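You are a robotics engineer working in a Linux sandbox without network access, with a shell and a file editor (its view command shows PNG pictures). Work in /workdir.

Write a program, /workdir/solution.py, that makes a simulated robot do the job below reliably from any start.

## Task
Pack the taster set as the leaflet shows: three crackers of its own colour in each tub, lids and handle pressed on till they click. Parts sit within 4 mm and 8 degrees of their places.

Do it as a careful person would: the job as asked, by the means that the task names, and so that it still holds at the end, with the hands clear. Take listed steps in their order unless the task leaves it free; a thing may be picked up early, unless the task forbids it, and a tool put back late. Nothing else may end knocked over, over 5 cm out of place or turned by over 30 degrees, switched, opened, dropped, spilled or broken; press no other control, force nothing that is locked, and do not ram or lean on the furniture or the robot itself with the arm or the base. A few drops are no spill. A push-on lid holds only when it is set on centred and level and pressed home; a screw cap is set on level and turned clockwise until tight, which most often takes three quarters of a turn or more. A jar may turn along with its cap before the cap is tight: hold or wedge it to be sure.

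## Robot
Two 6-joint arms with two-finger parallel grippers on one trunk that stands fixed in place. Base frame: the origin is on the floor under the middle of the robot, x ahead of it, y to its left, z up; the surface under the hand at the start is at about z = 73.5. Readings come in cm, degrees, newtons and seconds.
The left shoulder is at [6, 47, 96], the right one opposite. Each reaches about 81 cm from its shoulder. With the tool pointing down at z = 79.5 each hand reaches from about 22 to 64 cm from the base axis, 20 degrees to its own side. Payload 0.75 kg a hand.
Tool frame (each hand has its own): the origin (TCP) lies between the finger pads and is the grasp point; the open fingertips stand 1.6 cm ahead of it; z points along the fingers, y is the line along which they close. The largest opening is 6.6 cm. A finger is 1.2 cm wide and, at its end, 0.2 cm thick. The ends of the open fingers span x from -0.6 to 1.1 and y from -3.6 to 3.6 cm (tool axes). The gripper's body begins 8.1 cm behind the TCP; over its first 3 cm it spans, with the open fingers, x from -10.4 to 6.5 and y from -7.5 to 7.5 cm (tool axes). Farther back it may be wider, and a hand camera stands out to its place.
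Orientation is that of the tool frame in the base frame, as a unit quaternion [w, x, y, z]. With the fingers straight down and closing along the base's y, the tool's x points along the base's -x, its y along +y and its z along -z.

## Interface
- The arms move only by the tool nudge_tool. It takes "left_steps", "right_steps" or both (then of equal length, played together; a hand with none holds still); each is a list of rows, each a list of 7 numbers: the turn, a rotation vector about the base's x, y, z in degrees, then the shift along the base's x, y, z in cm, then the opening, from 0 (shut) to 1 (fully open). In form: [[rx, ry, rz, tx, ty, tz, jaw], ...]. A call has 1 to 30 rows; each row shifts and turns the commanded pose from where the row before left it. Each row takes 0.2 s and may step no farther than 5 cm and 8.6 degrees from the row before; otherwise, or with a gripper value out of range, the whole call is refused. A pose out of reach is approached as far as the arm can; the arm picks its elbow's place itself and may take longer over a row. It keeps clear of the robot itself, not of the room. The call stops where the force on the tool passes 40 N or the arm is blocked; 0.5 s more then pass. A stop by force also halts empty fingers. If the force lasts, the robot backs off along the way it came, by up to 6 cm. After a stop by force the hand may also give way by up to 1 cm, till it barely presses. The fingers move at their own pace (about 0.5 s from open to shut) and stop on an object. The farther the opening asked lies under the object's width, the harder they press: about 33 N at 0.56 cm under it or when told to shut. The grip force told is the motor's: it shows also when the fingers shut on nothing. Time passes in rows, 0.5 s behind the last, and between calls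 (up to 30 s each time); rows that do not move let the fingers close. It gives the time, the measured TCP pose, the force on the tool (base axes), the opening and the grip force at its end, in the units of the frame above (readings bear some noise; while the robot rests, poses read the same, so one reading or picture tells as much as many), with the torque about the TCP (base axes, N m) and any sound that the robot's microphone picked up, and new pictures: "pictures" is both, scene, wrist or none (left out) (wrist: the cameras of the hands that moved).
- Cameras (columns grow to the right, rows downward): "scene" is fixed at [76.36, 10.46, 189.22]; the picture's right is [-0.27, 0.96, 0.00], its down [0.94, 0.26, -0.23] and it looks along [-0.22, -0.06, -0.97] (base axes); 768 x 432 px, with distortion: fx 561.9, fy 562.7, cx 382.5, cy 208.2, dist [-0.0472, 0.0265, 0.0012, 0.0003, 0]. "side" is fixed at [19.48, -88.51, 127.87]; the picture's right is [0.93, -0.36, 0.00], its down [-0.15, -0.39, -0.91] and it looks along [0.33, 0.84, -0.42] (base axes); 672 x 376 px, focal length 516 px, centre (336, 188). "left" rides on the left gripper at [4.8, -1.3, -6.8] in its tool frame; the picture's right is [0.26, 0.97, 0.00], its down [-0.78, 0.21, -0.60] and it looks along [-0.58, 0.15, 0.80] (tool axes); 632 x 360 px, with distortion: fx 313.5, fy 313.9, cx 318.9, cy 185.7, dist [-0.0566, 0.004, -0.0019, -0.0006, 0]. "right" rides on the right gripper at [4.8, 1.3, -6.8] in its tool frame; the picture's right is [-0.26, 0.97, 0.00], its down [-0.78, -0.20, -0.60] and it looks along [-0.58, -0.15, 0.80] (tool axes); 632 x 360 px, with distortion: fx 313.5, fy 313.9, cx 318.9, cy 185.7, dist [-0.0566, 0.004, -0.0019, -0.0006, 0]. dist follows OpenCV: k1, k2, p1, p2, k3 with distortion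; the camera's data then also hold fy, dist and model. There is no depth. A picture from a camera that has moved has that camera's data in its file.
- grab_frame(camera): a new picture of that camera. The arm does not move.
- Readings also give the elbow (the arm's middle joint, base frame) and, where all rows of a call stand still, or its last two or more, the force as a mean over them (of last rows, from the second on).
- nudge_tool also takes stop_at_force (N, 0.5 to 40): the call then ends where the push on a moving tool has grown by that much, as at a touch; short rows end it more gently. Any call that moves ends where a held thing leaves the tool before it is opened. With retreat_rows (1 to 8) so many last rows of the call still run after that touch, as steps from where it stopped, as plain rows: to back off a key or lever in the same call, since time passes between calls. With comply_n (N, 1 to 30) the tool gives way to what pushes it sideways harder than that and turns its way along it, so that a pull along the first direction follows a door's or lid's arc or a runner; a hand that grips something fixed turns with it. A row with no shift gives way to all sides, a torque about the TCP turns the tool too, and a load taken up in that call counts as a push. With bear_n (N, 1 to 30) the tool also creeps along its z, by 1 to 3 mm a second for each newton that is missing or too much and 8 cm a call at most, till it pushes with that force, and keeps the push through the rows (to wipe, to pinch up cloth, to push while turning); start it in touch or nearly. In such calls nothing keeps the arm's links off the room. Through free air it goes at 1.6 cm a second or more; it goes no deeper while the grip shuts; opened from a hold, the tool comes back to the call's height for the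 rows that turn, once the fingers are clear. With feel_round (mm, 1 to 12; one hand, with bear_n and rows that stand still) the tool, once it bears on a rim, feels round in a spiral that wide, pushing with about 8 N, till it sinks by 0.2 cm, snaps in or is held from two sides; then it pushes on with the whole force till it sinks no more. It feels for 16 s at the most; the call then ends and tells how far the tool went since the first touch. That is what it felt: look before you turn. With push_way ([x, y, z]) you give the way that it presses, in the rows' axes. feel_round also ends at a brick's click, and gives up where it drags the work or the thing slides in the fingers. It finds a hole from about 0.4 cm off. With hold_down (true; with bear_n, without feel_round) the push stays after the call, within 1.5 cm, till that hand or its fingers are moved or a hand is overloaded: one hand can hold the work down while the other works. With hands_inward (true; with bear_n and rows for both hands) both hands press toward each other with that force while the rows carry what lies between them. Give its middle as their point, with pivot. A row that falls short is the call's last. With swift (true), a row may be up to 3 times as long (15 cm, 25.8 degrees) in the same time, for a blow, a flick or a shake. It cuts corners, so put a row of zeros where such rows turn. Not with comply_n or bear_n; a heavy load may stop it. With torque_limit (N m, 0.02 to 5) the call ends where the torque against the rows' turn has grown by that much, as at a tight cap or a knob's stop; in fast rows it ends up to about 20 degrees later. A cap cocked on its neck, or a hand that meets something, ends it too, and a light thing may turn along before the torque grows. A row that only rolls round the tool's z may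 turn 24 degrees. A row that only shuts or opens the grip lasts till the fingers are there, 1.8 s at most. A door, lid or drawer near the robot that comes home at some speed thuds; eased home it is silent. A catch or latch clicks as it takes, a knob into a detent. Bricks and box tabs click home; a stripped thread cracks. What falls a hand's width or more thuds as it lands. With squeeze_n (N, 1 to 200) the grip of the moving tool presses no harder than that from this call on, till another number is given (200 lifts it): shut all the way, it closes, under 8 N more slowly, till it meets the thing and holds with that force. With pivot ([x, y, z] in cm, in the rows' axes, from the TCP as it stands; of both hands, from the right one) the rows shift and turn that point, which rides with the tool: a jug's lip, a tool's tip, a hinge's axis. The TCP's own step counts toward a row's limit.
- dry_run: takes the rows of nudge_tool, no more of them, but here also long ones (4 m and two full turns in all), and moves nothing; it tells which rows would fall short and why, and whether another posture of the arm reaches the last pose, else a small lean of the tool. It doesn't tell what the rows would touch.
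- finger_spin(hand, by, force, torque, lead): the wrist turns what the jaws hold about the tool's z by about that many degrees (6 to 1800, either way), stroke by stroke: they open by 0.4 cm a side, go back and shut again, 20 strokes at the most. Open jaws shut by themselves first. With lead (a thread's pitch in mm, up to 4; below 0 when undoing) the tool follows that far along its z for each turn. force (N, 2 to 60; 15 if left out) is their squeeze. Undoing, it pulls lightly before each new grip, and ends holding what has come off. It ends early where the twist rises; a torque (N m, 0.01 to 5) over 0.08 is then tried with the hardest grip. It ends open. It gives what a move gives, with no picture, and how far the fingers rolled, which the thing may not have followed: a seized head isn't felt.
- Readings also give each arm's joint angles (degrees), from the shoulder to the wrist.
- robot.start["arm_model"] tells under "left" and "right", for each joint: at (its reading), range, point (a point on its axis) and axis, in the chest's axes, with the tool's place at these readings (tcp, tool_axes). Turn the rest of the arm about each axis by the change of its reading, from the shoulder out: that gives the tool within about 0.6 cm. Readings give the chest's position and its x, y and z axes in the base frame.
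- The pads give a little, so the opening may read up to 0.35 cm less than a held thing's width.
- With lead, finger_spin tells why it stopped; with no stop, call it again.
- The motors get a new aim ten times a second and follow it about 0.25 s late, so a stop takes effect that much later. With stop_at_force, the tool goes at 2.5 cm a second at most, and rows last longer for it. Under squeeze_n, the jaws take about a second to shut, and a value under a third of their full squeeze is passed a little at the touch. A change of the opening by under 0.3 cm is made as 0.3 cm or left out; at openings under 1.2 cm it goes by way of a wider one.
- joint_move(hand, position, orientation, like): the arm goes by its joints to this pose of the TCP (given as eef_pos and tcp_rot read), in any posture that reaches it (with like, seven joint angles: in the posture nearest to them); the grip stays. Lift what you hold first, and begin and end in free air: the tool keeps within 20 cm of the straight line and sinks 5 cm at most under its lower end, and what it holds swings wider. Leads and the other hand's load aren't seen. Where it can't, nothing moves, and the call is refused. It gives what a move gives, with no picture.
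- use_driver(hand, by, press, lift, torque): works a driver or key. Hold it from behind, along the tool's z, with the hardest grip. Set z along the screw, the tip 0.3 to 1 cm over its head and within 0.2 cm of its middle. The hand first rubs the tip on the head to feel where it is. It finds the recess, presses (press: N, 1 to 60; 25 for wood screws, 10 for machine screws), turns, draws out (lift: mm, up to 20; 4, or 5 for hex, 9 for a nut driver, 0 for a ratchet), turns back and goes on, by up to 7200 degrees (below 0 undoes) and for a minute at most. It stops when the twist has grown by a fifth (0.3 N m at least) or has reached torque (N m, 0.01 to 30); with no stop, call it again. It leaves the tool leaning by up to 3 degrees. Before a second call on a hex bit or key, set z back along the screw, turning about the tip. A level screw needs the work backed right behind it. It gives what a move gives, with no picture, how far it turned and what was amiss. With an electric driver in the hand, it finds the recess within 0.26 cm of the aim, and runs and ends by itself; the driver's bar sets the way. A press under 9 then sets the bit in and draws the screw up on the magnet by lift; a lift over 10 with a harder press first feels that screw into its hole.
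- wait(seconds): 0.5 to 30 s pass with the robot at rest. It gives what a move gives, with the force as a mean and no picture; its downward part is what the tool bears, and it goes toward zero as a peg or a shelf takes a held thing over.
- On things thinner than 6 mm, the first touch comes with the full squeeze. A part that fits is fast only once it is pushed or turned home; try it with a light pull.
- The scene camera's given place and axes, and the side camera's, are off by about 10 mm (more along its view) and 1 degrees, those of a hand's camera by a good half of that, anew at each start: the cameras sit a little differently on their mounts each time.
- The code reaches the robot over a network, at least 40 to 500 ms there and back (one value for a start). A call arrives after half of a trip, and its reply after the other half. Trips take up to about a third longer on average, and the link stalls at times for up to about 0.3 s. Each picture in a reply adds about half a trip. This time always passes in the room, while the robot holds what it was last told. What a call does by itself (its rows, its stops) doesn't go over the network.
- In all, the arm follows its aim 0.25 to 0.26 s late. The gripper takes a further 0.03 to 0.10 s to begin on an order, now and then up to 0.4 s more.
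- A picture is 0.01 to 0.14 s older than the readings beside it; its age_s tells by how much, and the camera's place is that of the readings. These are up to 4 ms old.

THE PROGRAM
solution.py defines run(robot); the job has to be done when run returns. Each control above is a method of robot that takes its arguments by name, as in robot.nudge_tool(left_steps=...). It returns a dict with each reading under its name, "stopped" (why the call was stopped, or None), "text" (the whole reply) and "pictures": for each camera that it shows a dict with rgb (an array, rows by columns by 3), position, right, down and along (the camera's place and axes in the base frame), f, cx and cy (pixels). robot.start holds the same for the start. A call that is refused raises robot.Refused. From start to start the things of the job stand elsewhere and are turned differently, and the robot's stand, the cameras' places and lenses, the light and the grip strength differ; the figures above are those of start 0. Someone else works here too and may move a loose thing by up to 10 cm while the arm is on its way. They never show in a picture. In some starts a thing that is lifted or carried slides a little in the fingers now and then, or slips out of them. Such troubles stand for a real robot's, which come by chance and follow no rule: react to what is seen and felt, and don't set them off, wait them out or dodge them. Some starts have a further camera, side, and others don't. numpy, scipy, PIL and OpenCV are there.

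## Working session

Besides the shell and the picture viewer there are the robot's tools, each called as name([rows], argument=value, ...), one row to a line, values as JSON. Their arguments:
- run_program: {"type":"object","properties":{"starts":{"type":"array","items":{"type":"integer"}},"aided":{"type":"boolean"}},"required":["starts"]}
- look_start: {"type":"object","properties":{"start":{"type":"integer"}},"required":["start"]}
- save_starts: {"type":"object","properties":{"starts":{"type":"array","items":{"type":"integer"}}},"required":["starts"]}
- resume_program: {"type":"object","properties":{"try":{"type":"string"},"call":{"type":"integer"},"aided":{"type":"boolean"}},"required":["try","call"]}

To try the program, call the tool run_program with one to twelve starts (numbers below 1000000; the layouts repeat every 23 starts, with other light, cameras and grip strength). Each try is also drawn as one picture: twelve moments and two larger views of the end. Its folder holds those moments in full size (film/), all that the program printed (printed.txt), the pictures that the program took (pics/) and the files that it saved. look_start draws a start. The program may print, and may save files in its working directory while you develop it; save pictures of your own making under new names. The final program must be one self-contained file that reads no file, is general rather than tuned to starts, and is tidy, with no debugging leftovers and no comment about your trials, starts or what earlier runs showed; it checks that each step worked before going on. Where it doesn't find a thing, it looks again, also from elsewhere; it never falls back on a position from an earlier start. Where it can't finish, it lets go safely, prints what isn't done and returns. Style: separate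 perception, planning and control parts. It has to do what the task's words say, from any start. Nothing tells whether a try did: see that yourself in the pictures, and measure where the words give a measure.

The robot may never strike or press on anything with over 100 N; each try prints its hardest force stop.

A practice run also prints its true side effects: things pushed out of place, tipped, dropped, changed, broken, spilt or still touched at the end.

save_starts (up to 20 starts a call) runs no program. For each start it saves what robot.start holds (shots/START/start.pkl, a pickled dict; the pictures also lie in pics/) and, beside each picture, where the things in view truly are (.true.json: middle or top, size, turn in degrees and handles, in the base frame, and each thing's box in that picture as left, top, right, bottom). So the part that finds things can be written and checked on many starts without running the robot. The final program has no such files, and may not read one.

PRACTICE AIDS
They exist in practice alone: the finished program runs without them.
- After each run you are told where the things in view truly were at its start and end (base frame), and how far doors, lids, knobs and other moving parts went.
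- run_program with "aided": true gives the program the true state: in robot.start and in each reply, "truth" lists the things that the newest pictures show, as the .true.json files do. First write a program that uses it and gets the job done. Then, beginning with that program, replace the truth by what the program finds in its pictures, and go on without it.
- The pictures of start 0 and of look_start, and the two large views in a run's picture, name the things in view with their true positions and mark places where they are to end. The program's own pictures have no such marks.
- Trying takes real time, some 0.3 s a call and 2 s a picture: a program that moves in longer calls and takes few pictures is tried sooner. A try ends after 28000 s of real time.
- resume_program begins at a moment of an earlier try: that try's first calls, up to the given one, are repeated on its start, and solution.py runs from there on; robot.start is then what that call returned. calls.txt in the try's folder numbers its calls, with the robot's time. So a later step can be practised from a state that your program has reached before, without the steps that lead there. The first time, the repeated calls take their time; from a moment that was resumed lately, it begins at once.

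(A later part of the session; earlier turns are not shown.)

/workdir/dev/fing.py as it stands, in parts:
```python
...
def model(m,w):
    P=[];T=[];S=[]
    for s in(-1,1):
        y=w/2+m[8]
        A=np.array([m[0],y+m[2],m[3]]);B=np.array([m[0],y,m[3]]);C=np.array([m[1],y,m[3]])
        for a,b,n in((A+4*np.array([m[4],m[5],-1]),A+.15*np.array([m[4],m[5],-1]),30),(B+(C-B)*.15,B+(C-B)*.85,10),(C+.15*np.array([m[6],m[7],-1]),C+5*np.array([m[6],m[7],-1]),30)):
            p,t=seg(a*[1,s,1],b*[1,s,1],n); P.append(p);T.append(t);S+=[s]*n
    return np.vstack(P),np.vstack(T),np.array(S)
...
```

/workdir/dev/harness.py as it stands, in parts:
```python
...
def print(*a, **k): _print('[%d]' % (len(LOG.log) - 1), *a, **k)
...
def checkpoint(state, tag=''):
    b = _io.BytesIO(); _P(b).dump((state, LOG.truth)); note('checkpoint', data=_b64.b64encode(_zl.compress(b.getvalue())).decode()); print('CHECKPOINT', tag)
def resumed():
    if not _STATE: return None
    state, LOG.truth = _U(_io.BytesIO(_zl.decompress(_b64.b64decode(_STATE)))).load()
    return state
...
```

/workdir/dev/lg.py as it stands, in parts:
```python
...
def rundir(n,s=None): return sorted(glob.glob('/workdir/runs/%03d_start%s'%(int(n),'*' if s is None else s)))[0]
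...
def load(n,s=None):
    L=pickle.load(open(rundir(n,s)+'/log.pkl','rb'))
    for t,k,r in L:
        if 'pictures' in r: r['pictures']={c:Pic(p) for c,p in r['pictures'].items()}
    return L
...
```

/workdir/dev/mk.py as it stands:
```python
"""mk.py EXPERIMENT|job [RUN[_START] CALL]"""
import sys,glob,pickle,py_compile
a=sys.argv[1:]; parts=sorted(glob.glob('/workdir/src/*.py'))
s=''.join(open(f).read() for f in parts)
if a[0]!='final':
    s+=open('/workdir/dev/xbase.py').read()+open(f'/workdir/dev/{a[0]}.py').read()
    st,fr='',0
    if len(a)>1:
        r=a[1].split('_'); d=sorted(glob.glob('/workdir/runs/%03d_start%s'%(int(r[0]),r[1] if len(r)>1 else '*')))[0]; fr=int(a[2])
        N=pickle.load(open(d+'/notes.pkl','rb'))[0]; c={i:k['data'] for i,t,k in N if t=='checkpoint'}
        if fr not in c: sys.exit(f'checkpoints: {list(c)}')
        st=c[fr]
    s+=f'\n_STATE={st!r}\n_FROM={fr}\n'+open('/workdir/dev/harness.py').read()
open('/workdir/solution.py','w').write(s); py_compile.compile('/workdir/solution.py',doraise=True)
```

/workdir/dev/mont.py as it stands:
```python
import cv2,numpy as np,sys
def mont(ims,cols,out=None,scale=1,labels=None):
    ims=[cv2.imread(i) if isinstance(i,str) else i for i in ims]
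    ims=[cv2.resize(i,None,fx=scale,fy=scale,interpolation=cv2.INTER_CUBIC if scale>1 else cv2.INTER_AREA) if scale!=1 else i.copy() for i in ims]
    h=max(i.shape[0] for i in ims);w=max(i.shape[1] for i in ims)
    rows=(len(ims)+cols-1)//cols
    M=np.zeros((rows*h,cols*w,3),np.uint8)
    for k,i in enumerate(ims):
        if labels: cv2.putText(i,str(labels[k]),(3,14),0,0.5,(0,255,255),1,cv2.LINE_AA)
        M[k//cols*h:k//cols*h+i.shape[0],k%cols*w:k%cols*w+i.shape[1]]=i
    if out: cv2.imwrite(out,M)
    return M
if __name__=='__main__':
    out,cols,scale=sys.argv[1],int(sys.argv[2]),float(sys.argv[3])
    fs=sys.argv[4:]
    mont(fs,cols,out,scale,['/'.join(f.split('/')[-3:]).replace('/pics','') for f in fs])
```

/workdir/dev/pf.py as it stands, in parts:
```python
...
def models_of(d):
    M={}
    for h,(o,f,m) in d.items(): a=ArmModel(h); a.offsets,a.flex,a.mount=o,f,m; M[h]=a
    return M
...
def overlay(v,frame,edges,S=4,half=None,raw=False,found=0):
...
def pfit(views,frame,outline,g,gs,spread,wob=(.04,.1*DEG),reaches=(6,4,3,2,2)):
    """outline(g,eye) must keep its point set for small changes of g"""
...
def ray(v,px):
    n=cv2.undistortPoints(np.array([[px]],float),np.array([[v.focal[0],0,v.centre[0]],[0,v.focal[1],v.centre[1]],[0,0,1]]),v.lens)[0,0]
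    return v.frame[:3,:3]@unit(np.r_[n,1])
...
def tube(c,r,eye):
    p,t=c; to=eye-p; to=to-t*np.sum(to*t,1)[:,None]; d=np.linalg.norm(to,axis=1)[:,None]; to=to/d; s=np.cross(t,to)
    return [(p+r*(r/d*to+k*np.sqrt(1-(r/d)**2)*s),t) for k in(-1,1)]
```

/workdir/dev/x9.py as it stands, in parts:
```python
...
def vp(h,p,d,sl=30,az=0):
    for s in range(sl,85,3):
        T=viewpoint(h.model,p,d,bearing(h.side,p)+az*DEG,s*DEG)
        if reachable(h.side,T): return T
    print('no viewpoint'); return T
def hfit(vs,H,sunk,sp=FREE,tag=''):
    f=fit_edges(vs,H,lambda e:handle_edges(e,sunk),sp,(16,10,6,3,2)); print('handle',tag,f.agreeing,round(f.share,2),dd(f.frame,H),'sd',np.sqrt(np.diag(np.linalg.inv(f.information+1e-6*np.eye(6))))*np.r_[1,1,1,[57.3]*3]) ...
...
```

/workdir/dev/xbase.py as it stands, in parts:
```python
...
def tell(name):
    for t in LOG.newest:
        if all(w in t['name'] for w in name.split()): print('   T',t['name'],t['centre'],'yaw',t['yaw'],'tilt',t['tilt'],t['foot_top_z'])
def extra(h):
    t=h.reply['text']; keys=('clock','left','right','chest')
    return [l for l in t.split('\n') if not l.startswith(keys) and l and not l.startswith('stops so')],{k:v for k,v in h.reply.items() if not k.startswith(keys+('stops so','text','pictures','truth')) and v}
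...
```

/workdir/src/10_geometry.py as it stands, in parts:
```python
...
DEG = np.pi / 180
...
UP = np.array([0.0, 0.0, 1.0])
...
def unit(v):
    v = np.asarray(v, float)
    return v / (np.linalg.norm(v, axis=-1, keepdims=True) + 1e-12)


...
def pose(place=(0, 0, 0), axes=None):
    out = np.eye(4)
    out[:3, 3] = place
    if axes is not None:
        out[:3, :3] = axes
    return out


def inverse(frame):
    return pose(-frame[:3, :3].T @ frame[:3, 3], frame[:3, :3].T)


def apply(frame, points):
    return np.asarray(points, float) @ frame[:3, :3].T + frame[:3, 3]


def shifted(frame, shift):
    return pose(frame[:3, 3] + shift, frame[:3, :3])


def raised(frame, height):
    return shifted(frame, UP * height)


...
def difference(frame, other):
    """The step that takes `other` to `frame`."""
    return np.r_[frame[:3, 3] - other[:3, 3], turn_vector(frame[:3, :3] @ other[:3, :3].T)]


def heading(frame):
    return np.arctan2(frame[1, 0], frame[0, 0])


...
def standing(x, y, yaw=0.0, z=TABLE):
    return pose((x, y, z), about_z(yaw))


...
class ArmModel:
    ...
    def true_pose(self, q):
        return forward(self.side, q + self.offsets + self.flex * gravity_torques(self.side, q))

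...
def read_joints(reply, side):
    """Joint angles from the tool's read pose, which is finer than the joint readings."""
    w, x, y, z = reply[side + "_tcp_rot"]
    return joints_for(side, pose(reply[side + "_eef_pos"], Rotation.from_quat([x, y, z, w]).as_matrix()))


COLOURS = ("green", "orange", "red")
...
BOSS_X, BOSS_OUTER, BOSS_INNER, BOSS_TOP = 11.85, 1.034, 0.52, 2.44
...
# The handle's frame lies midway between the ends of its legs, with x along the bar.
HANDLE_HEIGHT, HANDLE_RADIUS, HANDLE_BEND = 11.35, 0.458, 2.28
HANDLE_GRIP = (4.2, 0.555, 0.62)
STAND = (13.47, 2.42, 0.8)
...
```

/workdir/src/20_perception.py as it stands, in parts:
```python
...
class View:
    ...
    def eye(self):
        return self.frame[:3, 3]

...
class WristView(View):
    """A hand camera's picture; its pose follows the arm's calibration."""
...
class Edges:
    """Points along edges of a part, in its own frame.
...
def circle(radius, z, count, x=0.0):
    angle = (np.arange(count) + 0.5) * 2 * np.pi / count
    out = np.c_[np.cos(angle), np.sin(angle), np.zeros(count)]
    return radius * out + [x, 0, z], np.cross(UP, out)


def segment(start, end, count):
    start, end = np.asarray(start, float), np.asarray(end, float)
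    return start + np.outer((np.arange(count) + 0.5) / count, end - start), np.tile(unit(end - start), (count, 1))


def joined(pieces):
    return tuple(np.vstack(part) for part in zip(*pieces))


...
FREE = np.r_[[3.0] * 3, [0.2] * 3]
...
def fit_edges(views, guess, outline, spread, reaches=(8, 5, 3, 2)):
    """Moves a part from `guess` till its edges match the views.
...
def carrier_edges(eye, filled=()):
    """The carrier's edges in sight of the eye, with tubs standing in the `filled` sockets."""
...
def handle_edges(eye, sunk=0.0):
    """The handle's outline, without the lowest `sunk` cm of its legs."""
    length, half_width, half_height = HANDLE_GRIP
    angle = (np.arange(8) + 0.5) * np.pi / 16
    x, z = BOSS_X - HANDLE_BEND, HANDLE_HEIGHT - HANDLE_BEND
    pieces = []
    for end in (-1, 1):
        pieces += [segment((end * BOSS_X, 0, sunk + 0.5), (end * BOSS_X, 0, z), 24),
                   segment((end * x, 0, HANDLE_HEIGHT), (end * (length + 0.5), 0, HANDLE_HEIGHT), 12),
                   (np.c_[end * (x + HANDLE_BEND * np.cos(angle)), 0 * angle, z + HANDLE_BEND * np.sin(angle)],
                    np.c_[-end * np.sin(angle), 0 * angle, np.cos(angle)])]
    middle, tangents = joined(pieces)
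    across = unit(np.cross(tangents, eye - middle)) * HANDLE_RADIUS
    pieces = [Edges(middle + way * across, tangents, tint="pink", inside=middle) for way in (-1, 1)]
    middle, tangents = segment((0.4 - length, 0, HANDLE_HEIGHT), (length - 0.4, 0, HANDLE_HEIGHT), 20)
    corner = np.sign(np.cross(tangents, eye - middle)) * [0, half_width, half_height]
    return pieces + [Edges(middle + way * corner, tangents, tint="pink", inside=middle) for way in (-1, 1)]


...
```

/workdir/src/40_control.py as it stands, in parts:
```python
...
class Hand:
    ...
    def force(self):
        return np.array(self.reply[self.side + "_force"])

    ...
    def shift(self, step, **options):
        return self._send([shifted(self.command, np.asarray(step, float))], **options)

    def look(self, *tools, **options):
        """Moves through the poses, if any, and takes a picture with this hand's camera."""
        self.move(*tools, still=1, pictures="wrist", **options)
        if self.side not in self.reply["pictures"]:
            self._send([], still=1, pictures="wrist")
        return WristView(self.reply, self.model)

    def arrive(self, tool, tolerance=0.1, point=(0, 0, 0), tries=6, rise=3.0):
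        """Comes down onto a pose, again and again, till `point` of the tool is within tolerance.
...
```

View /workdir/v/h.png

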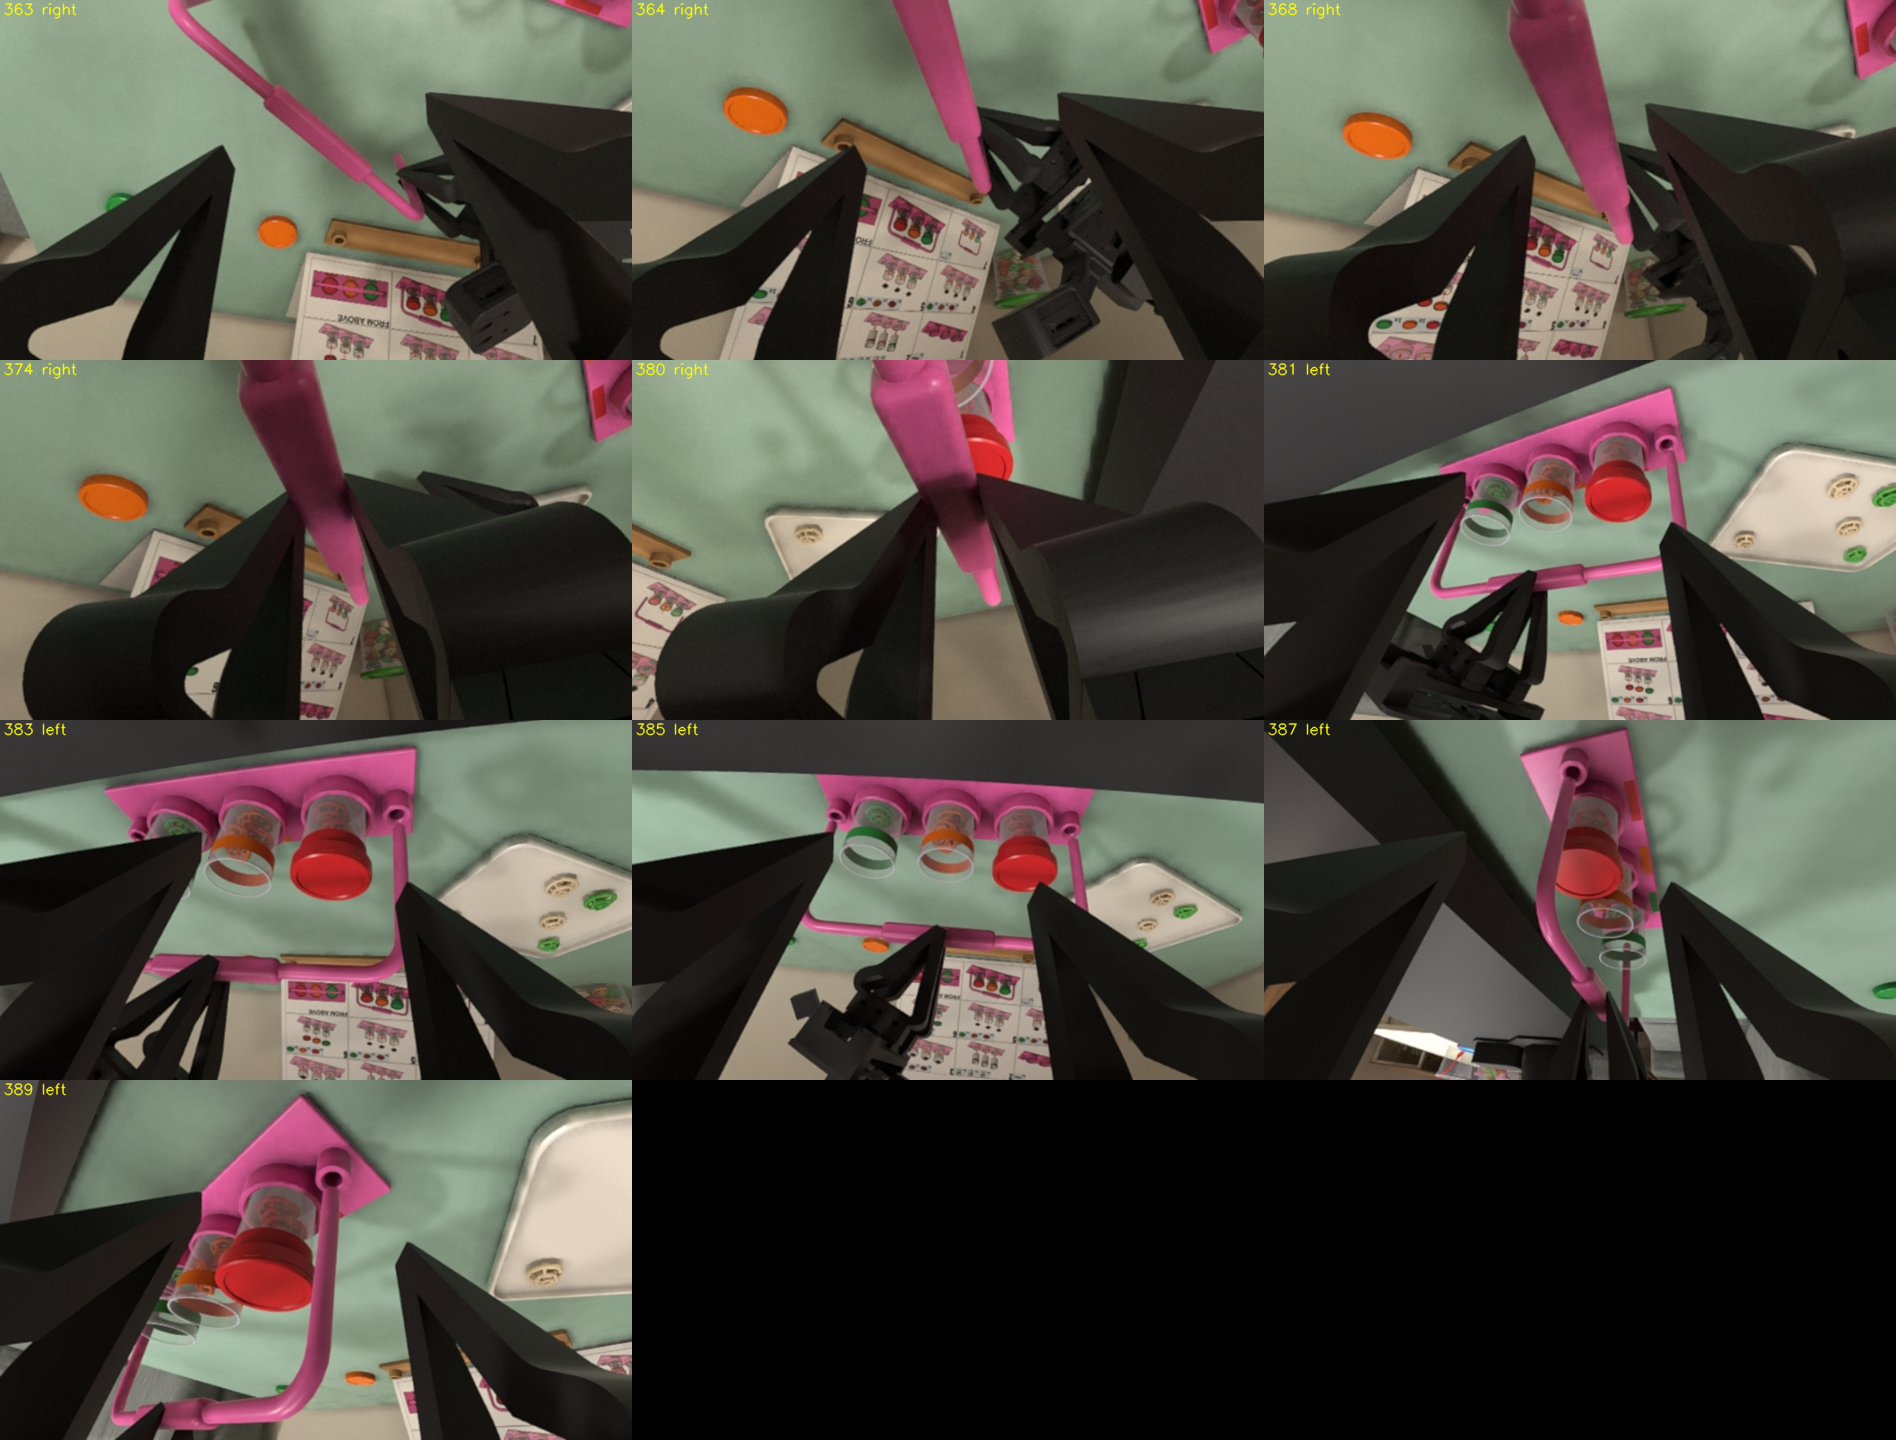

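```bash
cd /workdir && cat > dev/t7.py <<'E'
import sys; sys.path.insert(0,'/workdir/dev')
from pf import *
for n in (16,17):
  L=load(n)
  for i,(t,k,r) in enumerate(L):
    for x in r.get('truth') or []:
        if 'handle' in x['name'] or ('carrier' in x['name'] and i>380): print(i,list(r['pictures']),x)
E
python dev/t7.py
```

```text
362 [] {'name': 'pink carrier handle', 'centre': [45.0, -16.2, 83.0], 'size': [24.9, 1.6, 11.9], 'yaw': -120.0, 'tilt': 1, 'foot_top_z': [77.0, 89.0]}
363 ['right'] {'name': 'pink carrier handle', 'centre': [45.0, -16.2, 83.0], 'size': [24.9, 1.6, 11.9], 'yaw': -120.0, 'tilt': 1, 'foot_top_z': [77.0, 89.0]}
364 ['right'] {'name': 'pink carrier handle', 'centre': [45.0, -16.2, 83.0], 'size': [24.9, 1.6, 11.9], 'yaw': -120.0, 'tilt': 1, 'foot_top_z': [77.0, 89.0]}
365 [] {'name': 'pink carrier handle', 'centre': [45.0, -16.2, 82.9], 'size': [24.9, 1.6, 11.9], 'yaw': -120.0, 'tilt': 1, 'foot_top_z': [76.9, 89.0]}
366 [] {'name': 'pink carrier handle', 'centre': [45.0, -16.2, 82.9], 'size': [24.9, 1.6, 11.9], 'yaw': -120.0, 'tilt': 1, 'foot_top_z': [76.9, 88.9]}
367 [] {'name': 'pink carrier handle', 'centre': [45.0, -16.2, 82.9], 'size': [24.9, 1.6, 11.9], 'yaw': -120.0, 'tilt': 1, 'foot_top_z': [76.9, 88.9]}
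368 ['right'] {'name': 'pink carrier handle', 'centre': [45.0, -16.2, 82.9], 'size': [24.9, 1.6, 11.9], 'yaw': -120.0, 'tilt': 1, 'foot_top_z': [76.9, 88.9]}
369 [] {'name': 'pink carrier handle', 'centre': [45.1, -16.2, 82.9], 'size': [24.9, 1.6, 11.9], 'yaw': -120.0, 'tilt': 0, 'foot_top_z': [76.9, 88.8]}
370 [] {'name': 'pink carrier handle', 'centre': [45.1, -16.2, 82.8], 'size': [24.9, 1.6, 11.9], 'yaw': -120.0, 'tilt': 0, 'foot_top_z': [76.9, 88.8]}
371 [] {'name': 'pink carrier handle', 'centre': [45.1, -16.2, 82.8], 'size': [24.9, 1.6, 11.9], 'yaw': -120.0, 'tilt': 0, 'foot_top_z': [76.8, 88.8]}
372 [] {'name': 'pink carrier handle', 'centre': [45.1, -16.2, 82.8], 'size': [24.9, 1.6, 11.9], 'yaw': -120.0, 'tilt': 0, 'foot_top_z': [76.8, 88.8]}
373 [] {'name': 'pink carrier handle', 'centre': [45.1, -16.2, 82.7], 'size': [24.9, 1.6, 11.9], 'yaw': -120.0, 'tilt': 0, 'foot_top_z': [76.8, 88.7]}
374 ['right'] {'name': 'pink carrier handle', 'centre': [45.1, -16.2, 82.7], 'size': [24.9, 1.6, 11.9], 'yaw': -120.0, 'tilt': 0, 'foot_top_z': [76.7, 88.7]}
375 [] {'name': 'pink carrier handle', 'centre': [45.0, -16.3, 82.6], 'size': [24.9, 1.6, 11.9], 'yaw': -120.0, 'tilt': 0, 'foot_top_z': [76.6, 88.7]}
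376 [] {'name': 'pink carrier handle', 'centre': [29.2, -0.1, 84.7], 'size': [24.9, 1.6, 11.9], 'yaw': -91.0, 'tilt': 1, 'foot_top_z': [78.7, 90.7]}
377 [] {'name': 'pink carrier handle', 'centre': [29.1, -0.1, 84.1], 'size': [24.9, 1.6, 11.9], 'yaw': -91.0, 'tilt': 1, 'foot_top_z': [78.1, 90.1]}
378 [] {'name': 'pink carrier handle', 'centre': [29.1, -0.5, 83.3], 'size': [24.9, 1.6, 11.9], 'yaw': -91.0, 'tilt': 0, 'foot_top_z': [77.3, 89.2]}
379 [] {'name': 'pink carrier handle', 'centre': [28.8, -0.3, 83.3], 'size': [24.9, 1.6, 11.9], 'yaw': -91.0, 'tilt': 0, 'foot_top_z': [77.3, 89.2]}
380 ['right'] {'name': 'pink carrier handle', 'centre': [28.8, -0.3, 83.2], 'size': [24.9, 1.6, 11.9], 'yaw': -91.0, 'tilt': 0, 'foot_top_z': [77.3, 89.2]}
381 ['left'] {'name': 'pink tub carrier', 'centre': [28.9, -0.5, 74.7], 'size': [26.4, 8.4, 2.5], 'yaw': 90.0, 'tilt': 0, 'foot_top_z': [73.5, 76.0]}
381 ['left'] {'name': 'pink carrier handle', 'centre': [28.7, -0.3, 83.2], 'size': [24.9, 1.6, 11.9], 'yaw': -91.0, 'tilt': 0, 'foot_top_z': [77.2, 89.1]}
382 [] {'name': 'pink tub carrier', 'centre': [28.9, -0.5, 74.7], 'size': [26.4, 8.4, 2.5], 'yaw': 90.0, 'tilt': 0, 'foot_top_z': [73.5, 76.0]}
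382 [] {'name': 'pink carrier handle', 'centre': [28.7, -0.3, 83.2], 'size': [24.9, 1.6, 11.9], 'yaw': -91.0, 'tilt': 0, 'foot_top_z': [77.2, 89.1]}
383 ['left'] {'name': 'pink tub carrier', 'centre': [28.9, -0.5, 74.7], 'size': [26.4, 8.4, 2.5], 'yaw': 90.0, 'tilt': 0, 'foot_top_z': [73.5, 76.0]}
383 ['left'] {'name': 'pink carrier handle', 'centre': [28.7, -0.3, 83.1], 'size': [24.9, 1.6, 11.9], 'yaw': -91.0, 'tilt': 0, 'foot_top_z': [77.2, 89.1]}
384 [] {'name': 'pink tub carrier', 'centre': [28.9, -0.5, 74.7], 'size': [26.4, 8.4, 2.5], 'yaw': 90.0, 'tilt': 0, 'foot_top_z': [73.5, 76.0]}
384 [] {'name': 'pink carrier handle', 'centre': [28.7, -0.3, 83.1], 'size': [24.9, 1.6, 11.9], 'yaw': -91.0, 'tilt': 0, 'foot_top_z': [77.2, 89.1]}
385 ['left'] {'name': 'pink tub carrier', 'centre': [28.9, -0.5, 74.7], 'size': [26.4, 8.4, 2.5], 'yaw': 90.0, 'tilt': 0, 'foot_top_z': [73.5, 76.0]}
385 ['left'] {'name': 'pink carrier handle', 'centre': [28.7, -0.3, 83.1], 'size': [24.9, 1.6, 11.9], 'yaw': -91.0, 'tilt': 0, 'foot_top_z': [77.1, 89.0]}
386 [] {'name': 'pink tub carrier', 'centre': [28.9, -0.5, 74.7], 'size': [26.4, 8.4, 2.5], 'yaw': 90.0, 'tilt': 0, 'foot_top_z': [73.5, 76.0]}
386 [] {'name': 'pink carrier handle', 'centre': [28.7, -0.3, 83.1], 'size': [24.9, 1.6, 11.9], 'yaw': -91.0, 'tilt': 0, 'foot_top_z': [77.1, 89.0]}
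387 ['left'] {'name': 'pink tub carrier', 'centre': [28.9, -0.5, 74.7], 'size': [26.4, 8.4, 2.5], 'yaw': 90.0, 'tilt': 0, 'foot_top_z': [73.5, 76.0]}
387 ['left'] {'name': 'pink carrier handle', 'centre': [28.7, -0.3, 83.0], 'size': [24.9, 1.6, 11.9], 'yaw': -91.0, 'tilt': 0, 'foot_top_z': [77.0, 89.0]}
388 [] {'name': 'pink tub carrier', 'centre': [28.9, -0.5, 74.7], 'size': [26.4, 8.4, 2.5], 'yaw': 90.0, 'tilt': 0, 'foot_top_z': [73.5, 76.0]}
388 [] {'name': 'pink carrier handle', 'centre': [28.7, -0.3, 83.0], 'size': [24.9, 1.6, 11.9], 'yaw': -91.0, 'tilt': 0, 'foot_top_z': [77.0, 89.0]}
389 ['left'] {'name': 'pink tub carrier', 'centre': [28.9, -0.5, 74.7], 'size': [26.4, 8.4, 2.5], 'yaw': 90.0, 'tilt': 0, 'foot_top_z': [73.5, 76.0]}
389 ['left'] {'name': 'pink carrier handle', 'centre': [28.6, -0.4, 83.0], 'size': [24.9, 1.6, 11.9], 'yaw': -91.0, 'tilt': 0, 'foot_top_z': [77.0, 88.9]}
390 [] {'name': 'pink tub carrier', 'centre': [28.9, -0.5, 74.7], 'size': [26.4, 8.4, 2.5], 'yaw': 90.0, 'tilt': 0, 'foot_top_z': [73.5, 76.0]}
390 [] {'name': 'pink carrier handle', 'centre': [28.6, -0.4, 83.0], 'size': [24.9, 1.6, 11.9], 'yaw': -91.0, 'tilt': 0, 'foot_top_z': [77.0, 88.9]}
```

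```bash
cd /workdir && cat > dev/t7.py <<'E'
import sys; sys.path.insert(0,'/workdir/dev')
from pf import *
L=load(17); N,M=pickle.load(open(rundir(17)+'/notes.pkl','rb')); M=models_of(M)
for i in range(379,391): print(i,L[i][2]['clock'],M['right'].true_pose(read_joints(L[i][2],'right'))[:3,3],read_joints(L[i][2],'right')/DEG)
V={i:WristView(L[i][2],M['left']) for i in (381,383,385,387,389)}
ims=[]
for i,c in ((381,(270,215)),(383,(230,245)),(385,(310,215)),(389,(190,320)),(383,(398,100)),(389,(332,100)),(387,(305,60)),(383,(380,235))):
    c=np.array(c); lo=np.maximum(c-[60,40],0); a=V[i].rgb[lo[1]:lo[1]+80,lo[0]:lo[0]+120,::-1]; ims.append(cv2.resize(np.clip(a*1.3,0,255).astype(np.uint8),None,fx=5,fy=5,interpolation=cv2.INTER_CUBIC))
mont(ims,3,'v/a.png',1,[str(i) for i in range(8)])
E
python dev/t7.py
```

```text
379 591.7 [28.72 -0.3  89.9 ] [ 58.31  23.07  93.3   20.78  42.92 -44.33]
380 592.4 [28.72 -0.3  89.87] [ 58.31  23.09  93.32  20.79  42.87 -44.35]
381 594.9 [28.72 -0.3  89.8 ] [ 58.31  23.15  93.37  20.84  42.77 -44.41]
382 595.9 [28.71 -0.3  89.78] [ 58.3   23.21  93.29  20.83  42.9  -44.38]
383 597.5 [28.7  -0.31 89.75] [ 58.31  23.21  93.35  20.85  42.84 -44.41]
384 598.5 [28.69 -0.32 89.74] [ 58.3   23.25  93.29  20.85  42.98 -44.39]
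385 599.9 [28.68 -0.33 89.71] [ 58.3   23.25  93.35  20.87  42.92 -44.42]
386 601.0 [28.68 -0.33 89.69] [ 58.3   23.26  93.37  20.88  42.89 -44.44]
387 604.6 [28.67 -0.35 89.63] [ 58.3   23.28  93.47  20.93  42.78 -44.5 ]
388 605.6 [28.66 -0.35 89.62] [ 58.31  23.28  93.5   20.93  42.76 -44.5 ]
389 608.2 [28.65 -0.36 89.58] [ 58.32  23.29  93.56  20.96  42.68 -44.54]
390 609.3 [28.65 -0.36 89.61] [ 58.3   23.31  93.43  20.93  42.9  -44.48]
```

View /workdir/v/a.png

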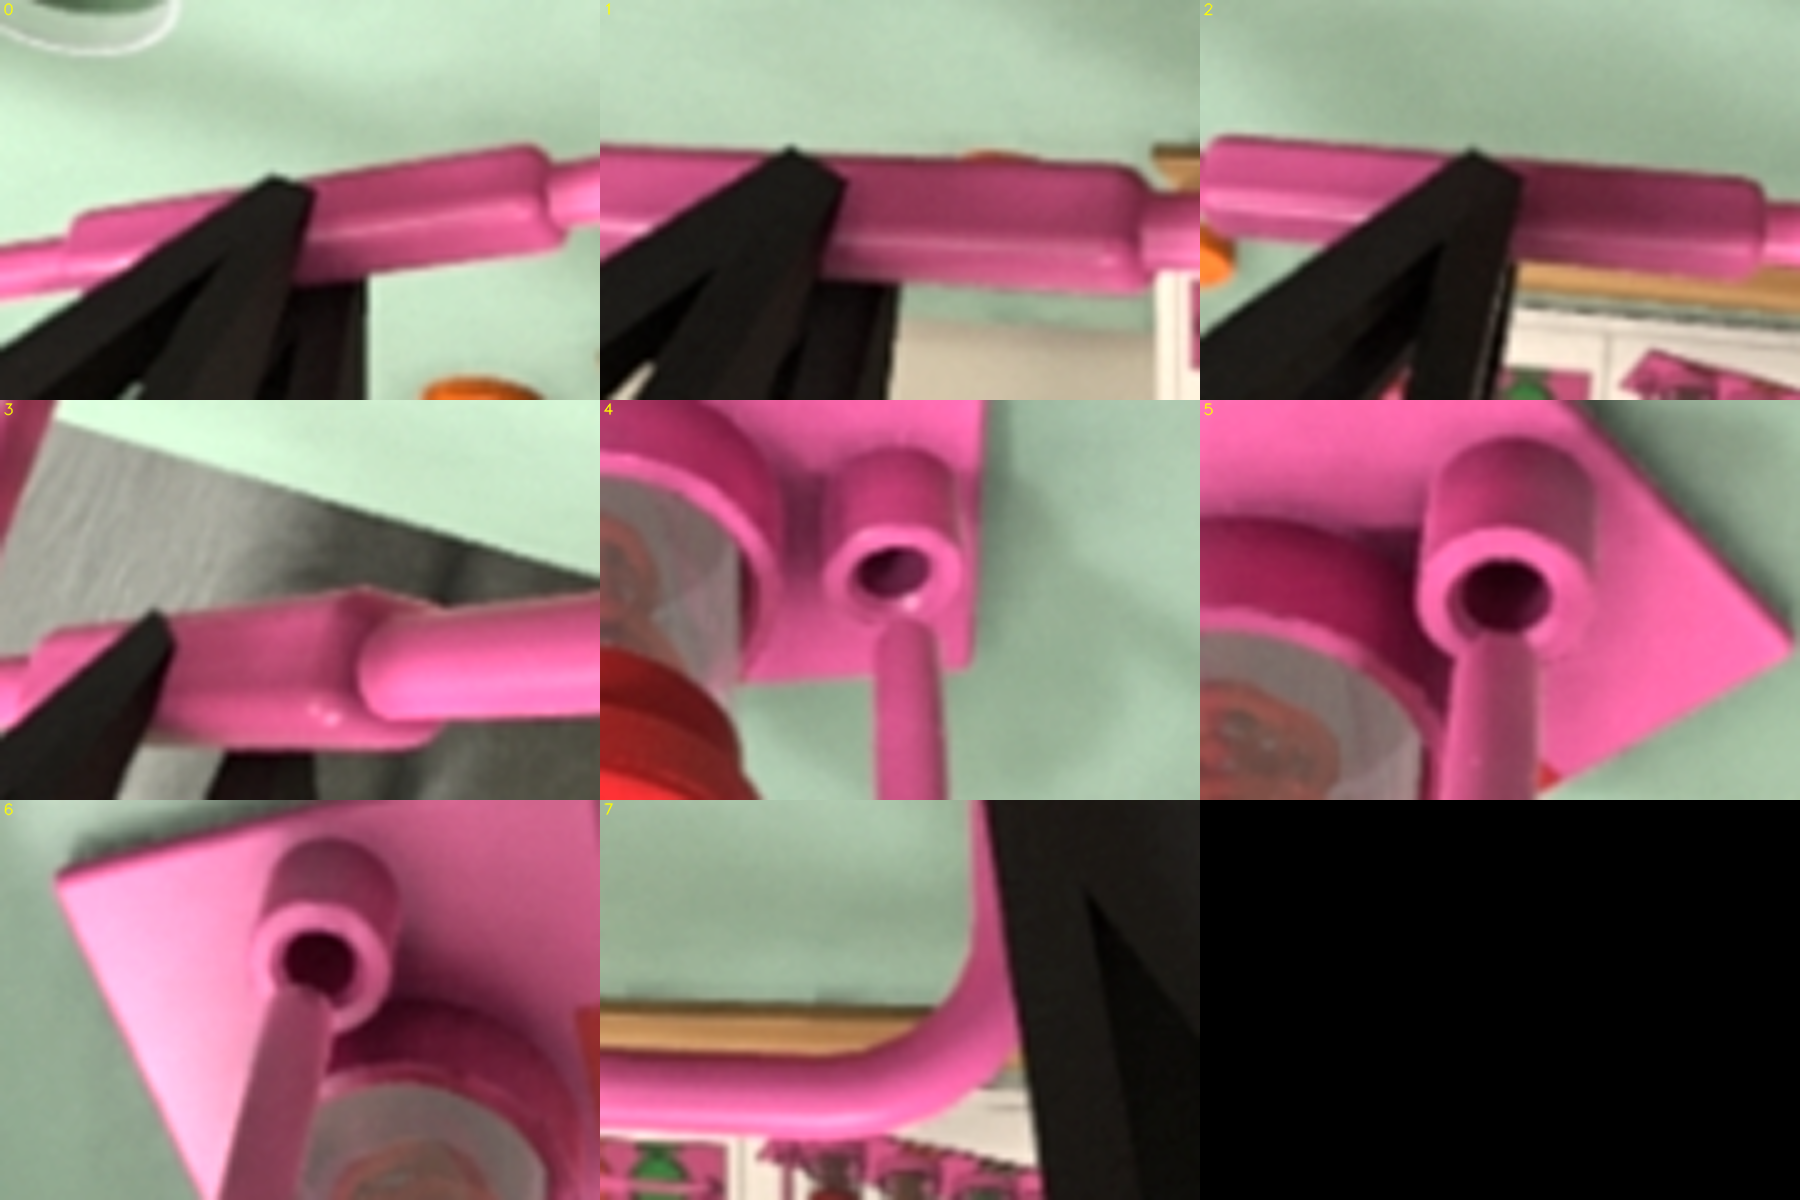

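```bash
cd /workdir && cat > dev/t7.py <<'E'
import sys; sys.path.insert(0,'/workdir/dev')
from pf import *
L=load(17); N,M=pickle.load(open(rundir(17)+'/notes.pkl','rb')); M=models_of(M)
C=standing(28.9,-.5,90*DEG)
V={i:WristView(L[i][2],M['left']) for i in (381,383,385,387,389)}
f=fit_edges(list(V.values()),C,lambda e:carrier_edges(e,COLOURS),np.r_[.5,.5,.03,1e-4,1e-4,.02]); C=f.frame; print(C[:3,3],heading(C)/DEG,f.agreeing,f.share)
R0=M['right'].true_pose(read_joints(L[385][2],'right'))
for i,v in V.items():
    f=fit_edges([v],C,lambda e:carrier_edges(e,COLOURS),np.r_[[.08]*3,[.15*DEG]*3],(4,3,2)); print(i,f.agreeing,f.share,difference(f.frame,C)*np.r_[1,1,1,[57.3]*3])
    v.frame=R0@inverse(M['right'].true_pose(read_joints(L[i][2],'right')))@C@inverse(f.frame)@v.frame
def outline(g,eye):
    X,Hh,r,b,gl,gw,gh,gr,ch,gz=g
    angle = (np.arange(8) + 0.5) * np.pi / 16; x,z=X-b,Hh-b; P=[]
    for e in(-1,1):
        P+=[segment((e*X,0,.4),(e*X,0,z),30),segment((e*x,0,Hh),(e*(gl+.5),0,Hh),12),(np.c_[e*(x+b*np.cos(angle)),0*angle,z+b*np.sin(angle)],np.c_[-e*np.sin(angle),0*angle,np.cos(angle)])]
    m,t=joined(P); out=[Edges(*c,tint='pink',inside=m) for c in tube((m,t),r,eye)]
    m,t=segment((.5-gl,0,Hh+gz),(gl-.5,0,Hh+gz),20); a=unit(np.cross(t,eye-m)); co=np.sign(a)*[0,gw-gr,gh-gr]+gr*a
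    out+=[Edges(m+w*co,t,tint='pink',inside=m) for w in(-1,1)]
    for e in(-1,1):
        p,t=circle(r-ch,0,40,e*X); k=np.sum(unit((eye-[e*11.85,0,0])*[1,1,0])*np.cross(t,UP),1)<-.85
        out.append(Edges(p,t,k,inside=(e*X,0,1)))
    return out
H=standing(28.7,-.3,89.3*DEG,77.1)
g,F=pfit(list(V.values()),H,outline,[11.85,11.25,.458,2.28,4.2,.78,.65,.2,.15,0],[.2,.3,.05,.3,1e-3,.2,.2,1e-3,1e-3,1e-3],FREE,wob=(.01,.03*DEG),reaches=(8,6,4,3,2,2))
print('pegs',apply(inverse(C)@F[2],[[-g[0],0,0],[g[0],0,0]]),F[2][:3,3],heading(F[2])/DEG)
mont([overlay(v,f,outline(g,apply(inverse(f),v.eye)),2) for v,f in zip(V.values(),F)],3,'v/a.png',1,list(map(str,V)))
E
python dev/t7.py
```

```text
[28.87 -0.31 73.45] 90.4582754780376 431 0.8654618473895582
381 75 0.9036144578313253 [-0.03 -0.04  0.02 -0.01  0.01 -0.  ]
383 111 0.9487179487179487 [-0.08  0.    0.03  0.08  0.03 -0.02]
385 120 0.9230769230769231 [0.01 0.01 0.02 0.04 0.06 0.  ]
387 93 0.8454545454545455 [ 0.07 -0.02  0.   -0.05 -0.01 -0.08]
389 46 0.7931034482758621 [-0.04  0.02 -0.01 -0.04  0.04  0.05]
n 605 med 0.19 g [11.865, 12.338, 0.479, 2.252, 4.2, 0.734, 0.641, 0.2, 0.15, -0.0] +- [0.02 0.03 0.   0.04 0.   0.04 0.02 0.   0.   0.  ] D [-0.1   0.12 -1.04 -0.22  0.35  0.22]
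[[ 0.    0.    0.    0.    0.01  0.  ]
 [-0.   -0.01 -0.01  0.   -0.    0.  ]
 [ 0.    0.    0.   -0.    0.    0.  ]
 [-0.    0.    0.    0.   -0.01  0.02]
 [ 0.    0.01  0.    0.    0.   -0.03]]
pegs [[-11.74   0.47   2.65]
 [ 11.99   0.08   2.56]] [28.6  -0.18 76.06] 89.52489396330833
```

```bash
cd /workdir && cat > dev/t8.py <<'E'
import sys; sys.path.insert(0,'/workdir/dev')
from pf import *
L=load(17); N,M=pickle.load(open(rundir(17)+'/notes.pkl','rb')); M=models_of(M)
A=[];b=[]
for i,pts in ((381,((10,172),(440,3))),(383,((10,100),(600,2))),(385,((10,50),(620,82)))):
    v=WristView(L[i][2],M['left'])
    for p in pts:
        col=v.value[:,p[0]]; lo=max(p[1]-10,0); y=lo+np.argmax(np.diff(col[lo:p[1]+10]))+.5
        d=ray(v,(p[0],y)); print(i,v.eye,d[0]/d[2]); A.append([1,-d[0]/d[2]]); b.append(v.eye[0]-d[0]/d[2]*v.eye[2])
print(np.linalg.lstsq(np.array(A),np.array(b),rcond=None)[:2])
E
python dev/t8.py
python - <<'E'
import re
p='/workdir/src/10_geometry.py'; s=open(p).read()
s=s.replace("HANDLE_HEIGHT, HANDLE_RADIUS, HANDLE_BEND = 11.35, 0.458, 2.28\nHANDLE_GRIP = (4.2, 0.555, 0.62)","HANDLE_HEIGHT, HANDLE_RADIUS, HANDLE_BEND = 11.3, 0.47, 2.25\nHANDLE_GRIP, GRIP_CORNER = (4.2, 0.75, 0.64), 0.2")
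open(p,'w').write(s)
p='/workdir/src/20_perception.py'; s=open(p).read()
s=s.replace("""    corner = np.sign(np.cross(tangents, eye - middle)) * [0, half_width, half_height]
""","""    across = unit(np.cross(tangents, eye - middle))
    corner = np.sign(across) * [0, half_width - GRIP_CORNER, half_height - GRIP_CORNER] + GRIP_CORNER * across
""")
open(p,'w').write(s)
E
sed -n '1,/^def run/p' dev/x9.py | head -n -1 > dev/x11.py && cat >> dev/x11.py <<'E'
PEGS=np.array([[-BOSS_X,0,0],[BOSS_X,0,0]])
def measure(j,R,L,C,held,specs):
    vs=[];tools=[]
    for p,d,sl,az in specs:
        V=vp(L,apply(C,p),d,sl,az); vs.append(L.look(shifted(V,-3*V[:3,2]),V)); tools.append(R.model.true_pose(read_joints(L.reply,R.side)))
    ol=lambda e:carrier_edges(e,COLOURS)
    C=fit_edges(vs,C,ol,np.r_[.5,.5,.03,1e-4,1e-4,.02]).frame
    for v,t in zip(vs,tools):
        f=fit_edges([v],C,ol,np.r_[[.08]*3,[.15*DEG]*3],(4,3,2)); v.frame=inverse(t)@C@inverse(f.frame)@v.frame
    f=hfit(vs,held,0,np.r_[[.5]*3,[1.5*DEG]*3]); print('pegs',apply(inverse(C)@tools[-1]@f.frame,PEGS).ravel(),'C',C[:3,3],heading(C)/DEG)
    return C,f.frame
def run(robot):
    j,held=resumed(); R,L=j.hands['right'],j.hands['left']; C=j.cal.carrier
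    specs=(((3,0,5),30,45,25),((3,0,4),30,40,-50),((2,0,5),30,35,50))
    C,held=measure(j,R,L,C,held,specs); tell('handle'); tell('tub carrier')
    T=C@pose((0,0,BOSS_TOP))@inverse(held)
    print('arrive',R.arrive(raised(T,.4),.06,held[:3,3],rise=2),apply(inverse(C)@R.pose@held,PEGS).ravel())
    C,held=measure(j,R,L,C,held,specs[::-1]); tell('handle'); tell('tub carrier'); checkpoint((j,C,held))
    T=C@pose((0,0,BOSS_TOP))@inverse(held)
    print('arrive',R.arrive(raised(T,.3),.06,held[:3,3],rise=2),apply(inverse(C)@R.pose@held,PEGS).ravel())
    for k in range(12):
        R.shift((0,0,-.3)); print('down',apply(inverse(C)@R.pose@held,PEGS).ravel(),R.force,extra(R))
        if k%2: L.look(); tell('handle'); tell('tub carrier')
        if R.reply['stopped'] or R.force[2]>22: break
    checkpoint((j,C,held))
E
python dev/mk.py x11 17 390
```

```text
381 [  9.73  13.27 100.42] -0.6118165815390885
381 [  9.73  13.27 100.42] -0.5355258032548919
383 [10.94 11.18 94.04] -0.8315722342153272
383 [10.94 11.18 94.04] -0.6508893171292567
385 [ 5.68  2.01 98.44] -0.8095615905676269
385 [ 5.68  2.01 98.44] -0.7924819395823826
(array([20.22, 81.23]), array([5.6]))
```

resume_program(try="017_start15", call=390, aided=true)

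```text
start 15: the program ran to its end; ended at 645 s after 26 calls; force stops 0; side effects: tt handle is still touched; picture: runs/018_start15/film.png
truly, at the start (base frame, cm): pink tub carrier middle [45.3, 3.0, 74.7], turned 178.0 degrees; green taster tub middle [42.6, -25.7, 77.1], turned 43.0 degrees; green wheel cracker middle [44.6, 33.2, 74.7], turned -163.0 degrees; green wheel cracker middle [43.8, 20.2, 74.7], turned 109.0 degrees; green wheel cracker middle [56.7, 32.6, 74.7], turned -119.0 degrees; orange taster tub middle [50.4, -37.4, 77.1], turned -163.0 degrees; orange wheel cracker middle [39.2, 23.0, 74.7], turned -127.0 degrees; orange wheel cracker middle [52.1, 35.2, 74.7], turned 56.0 degrees; orange wheel cracker middle [51.4, 22.7, 74.7], turned 39.0 degrees; red taster tub middle [54.5, -26.7, 77.1], turned 42.0 degrees; red wheel cracker middle [47.0, 37.7, 74.7], turned 53.0 degrees; red wheel cracker middle [46.7, 25.6, 74.7], turned -45.0 degrees; red wheel cracker middle [53.8, 27.5, 74.7], turned 142.0 degrees; green taster lid middle [69.8, -39.4, 74.1], turned 50.0 degrees; orange taster lid middle [68.8, -17.4, 74.1], turned 1.0 degrees; red taster lid middle [45.6, -9.9, 74.1], turned -35.0 degrees
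truly, at the end (base frame, cm): pink tub carrier middle [29.0, -0.3, 74.7], turned 90.0 degrees; green taster tub middle [29.1, -7.6, 77.8], turned 106.0 degrees; green wheel cracker middle [44.6, 33.2, 74.7], turned -163.0 degrees; green wheel cracker middle [29.1, -7.7, 75.4], turned 78.0 degrees; green wheel cracker middle [56.7, 32.6, 74.7], turned -119.0 degrees; orange taster tub middle [28.8, -0.3, 77.8], turned -84.0 degrees; orange wheel cracker middle [29.1, -0.3, 75.4], turned -158.0 degrees; orange wheel cracker middle [29.4, -0.1, 77.1], turned 5.0 degrees; orange wheel cracker middle [28.0, -0.7, 78.5], turned -27.0 degrees; red taster tub middle [28.9, 6.8, 77.8], turned 98.0 degrees; red wheel cracker middle [29.4, 6.9, 77.1], turned 49.0 degrees; red wheel cracker middle [28.8, 6.4, 75.4], turned -82.0 degrees; green taster lid middle [69.8, -39.4, 74.1], turned 50.0 degrees; orange taster lid middle [68.8, -17.4, 74.1], turned 1.0 degrees; red taster lid middle [28.9, 6.8, 81.2], turned 2.0 degrees; pink carrier handle middle [29.0, -0.3, 80.2], turned -90.0 degrees
[393] pegs [-11.78   0.47   3.47  11.92   0.22   3.39] C [28.89 -0.31 73.46] 90.17494631916966
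[393]    T pink carrier handle [28.6, -0.4, 82.9] yaw -91.0 tilt 0 [76.9, 88.9]
[393]    T pink tub carrier [28.9, -0.5, 74.7] yaw 90.0 tilt 0 [73.5, 76.0]
[396] arrive [-0.04  0.01  0.05] [-11.84   0.01   2.87  11.86   0.07   2.92]
[399] handle  303 0.77 [ 0.02 -0.07  0.    0.07  0.09 -0.01] sd [0.01 0.04 0.01 0.21 0.09 0.1 ]
[399] pegs [-11.94   0.1    2.75  11.76   0.05   2.73] C [28.97 -0.32 73.41] 90.43361132668988
[399]    T pink carrier handle [28.9, -0.6, 82.2] yaw -90.0 tilt 0 [76.2, 88.1]
[399]    T pink tub carrier [28.9, -0.5, 74.7] yaw 90.0 tilt 0 [73.5, 76.0]
[399] CHECKPOINT 
[400] arrive [ 0.04 -0.01 -0.03] [-11.86  -0.05   2.68  11.84  -0.03   2.74]
[401] down [-11.86  -0.03   2.31  11.84  -0.06   2.37] [0.1 0.3 3.8] ([], {})
[402] down [-11.83   0.01   2.05  11.87  -0.     2.1 ] [-0.3  1.3  5.3] ([], {})
[403]    T pink carrier handle [28.9, -0.5, 81.5] yaw -90.0 tilt 0 [75.5, 87.5]
[403]    T pink tub carrier [28.9, -0.5, 74.7] yaw 90.0 tilt 0 [73.5, 76.0]
[404] down [-11.82   0.02   1.75  11.88   0.01   1.81] [0.1 0.6 5.4] ([], {})
[405] down [-11.85   0.05   1.39  11.85   0.05   1.45] [-0.2  1.7  4.1] ([], {})
[406]    T pink carrier handle [28.9, -0.5, 80.8] yaw -90.0 tilt 0 [74.8, 86.8]
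[406]    T pink tub carrier [28.9, -0.5, 74.7] yaw 90.0 tilt 0 [73.5, 76.0]
[407] down [-11.89   0.05   1.14  11.81   0.06   1.2 ] [0.4 0.6 4.3] ([], {})
[408] down [-11.87   0.03   0.88  11.83   0.04   0.94] [-0.6 -0.2  4.9] ([], {})
[409]    T pink carrier handle [28.9, -0.5, 80.3] yaw -90.0 tilt 0 [74.3, 86.3]
[409]    T pink tub carrier [28.9, -0.5, 74.7] yaw 90.0 tilt 0 [73.5, 76.0]
[410] down [-11.73   0.02   0.74  11.97  -0.01   0.95] [1.2 1.9 7.6] ([], {})
[411] down [-11.64   0.02   0.71  12.06  -0.09   0.98] [-2.5 -3.8 11.5] ([], {})
[412]    T pink carrier handle [28.9, -0.4, 80.3] yaw -90.0 tilt 0 [74.3, 86.2]
[412]    T pink tub carrier [28.9, -0.5, 74.7] yaw 90.0 tilt 0 [73.5, 76.0]
[413] down [-11.56  -0.03   0.67  12.14  -0.07   1.01] [-1.6 -4.5 16.1] ([], {})
[414] down [-11.47  -0.08   0.51  12.22  -0.08   0.96] [-1.9 -6.5 16.9] (['heard: snap'], {'heard': 'snap'})
[415]    T pink carrier handle [29.0, -0.3, 80.2] yaw -90.0 tilt 0 [74.2, 86.1]
[415]    T pink tub carrier [29.0, -0.4, 74.7] yaw 90.0 tilt 0 [73.5, 76.0]
[416] down [-11.39  -0.09   0.45  12.3   -0.12   1.  ] [ -4.6 -10.   22.5] ([], {})
[416] CHECKPOINT 
[416] real s 65 cpu 1
```

```bash
cd /workdir && python dev/lg.py 15 v/h.png 3 1 300-400 && python dev/lg.py 11 v/b.png 3 1 38-40 && python - <<'E'
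import cv2,numpy as np
a=cv2.imread('/workdir/v/h.png'); b=cv2.imread('/workdir/v/b.png'); print(a.shape,b.shape)
cv2.imwrite('/workdir/v/h.png',np.vstack([b,a[:720]]))
E
```

```text
Traceback (most recent call last):
  File "/workdir/dev/lg.py", line 27, in <module>
    mont(ims,cols,out,scale,lab); print(lab)
    ~~~~^^^^^^^^^^^^^^^^^^^^^^^^
  File "/workdir/dev/mont.py", line 5, in mont
    h=max(i.shape[0] for i in ims);w=max(i.shape[1] for i in ims)
ValueError: max() iterable argument is empty
```

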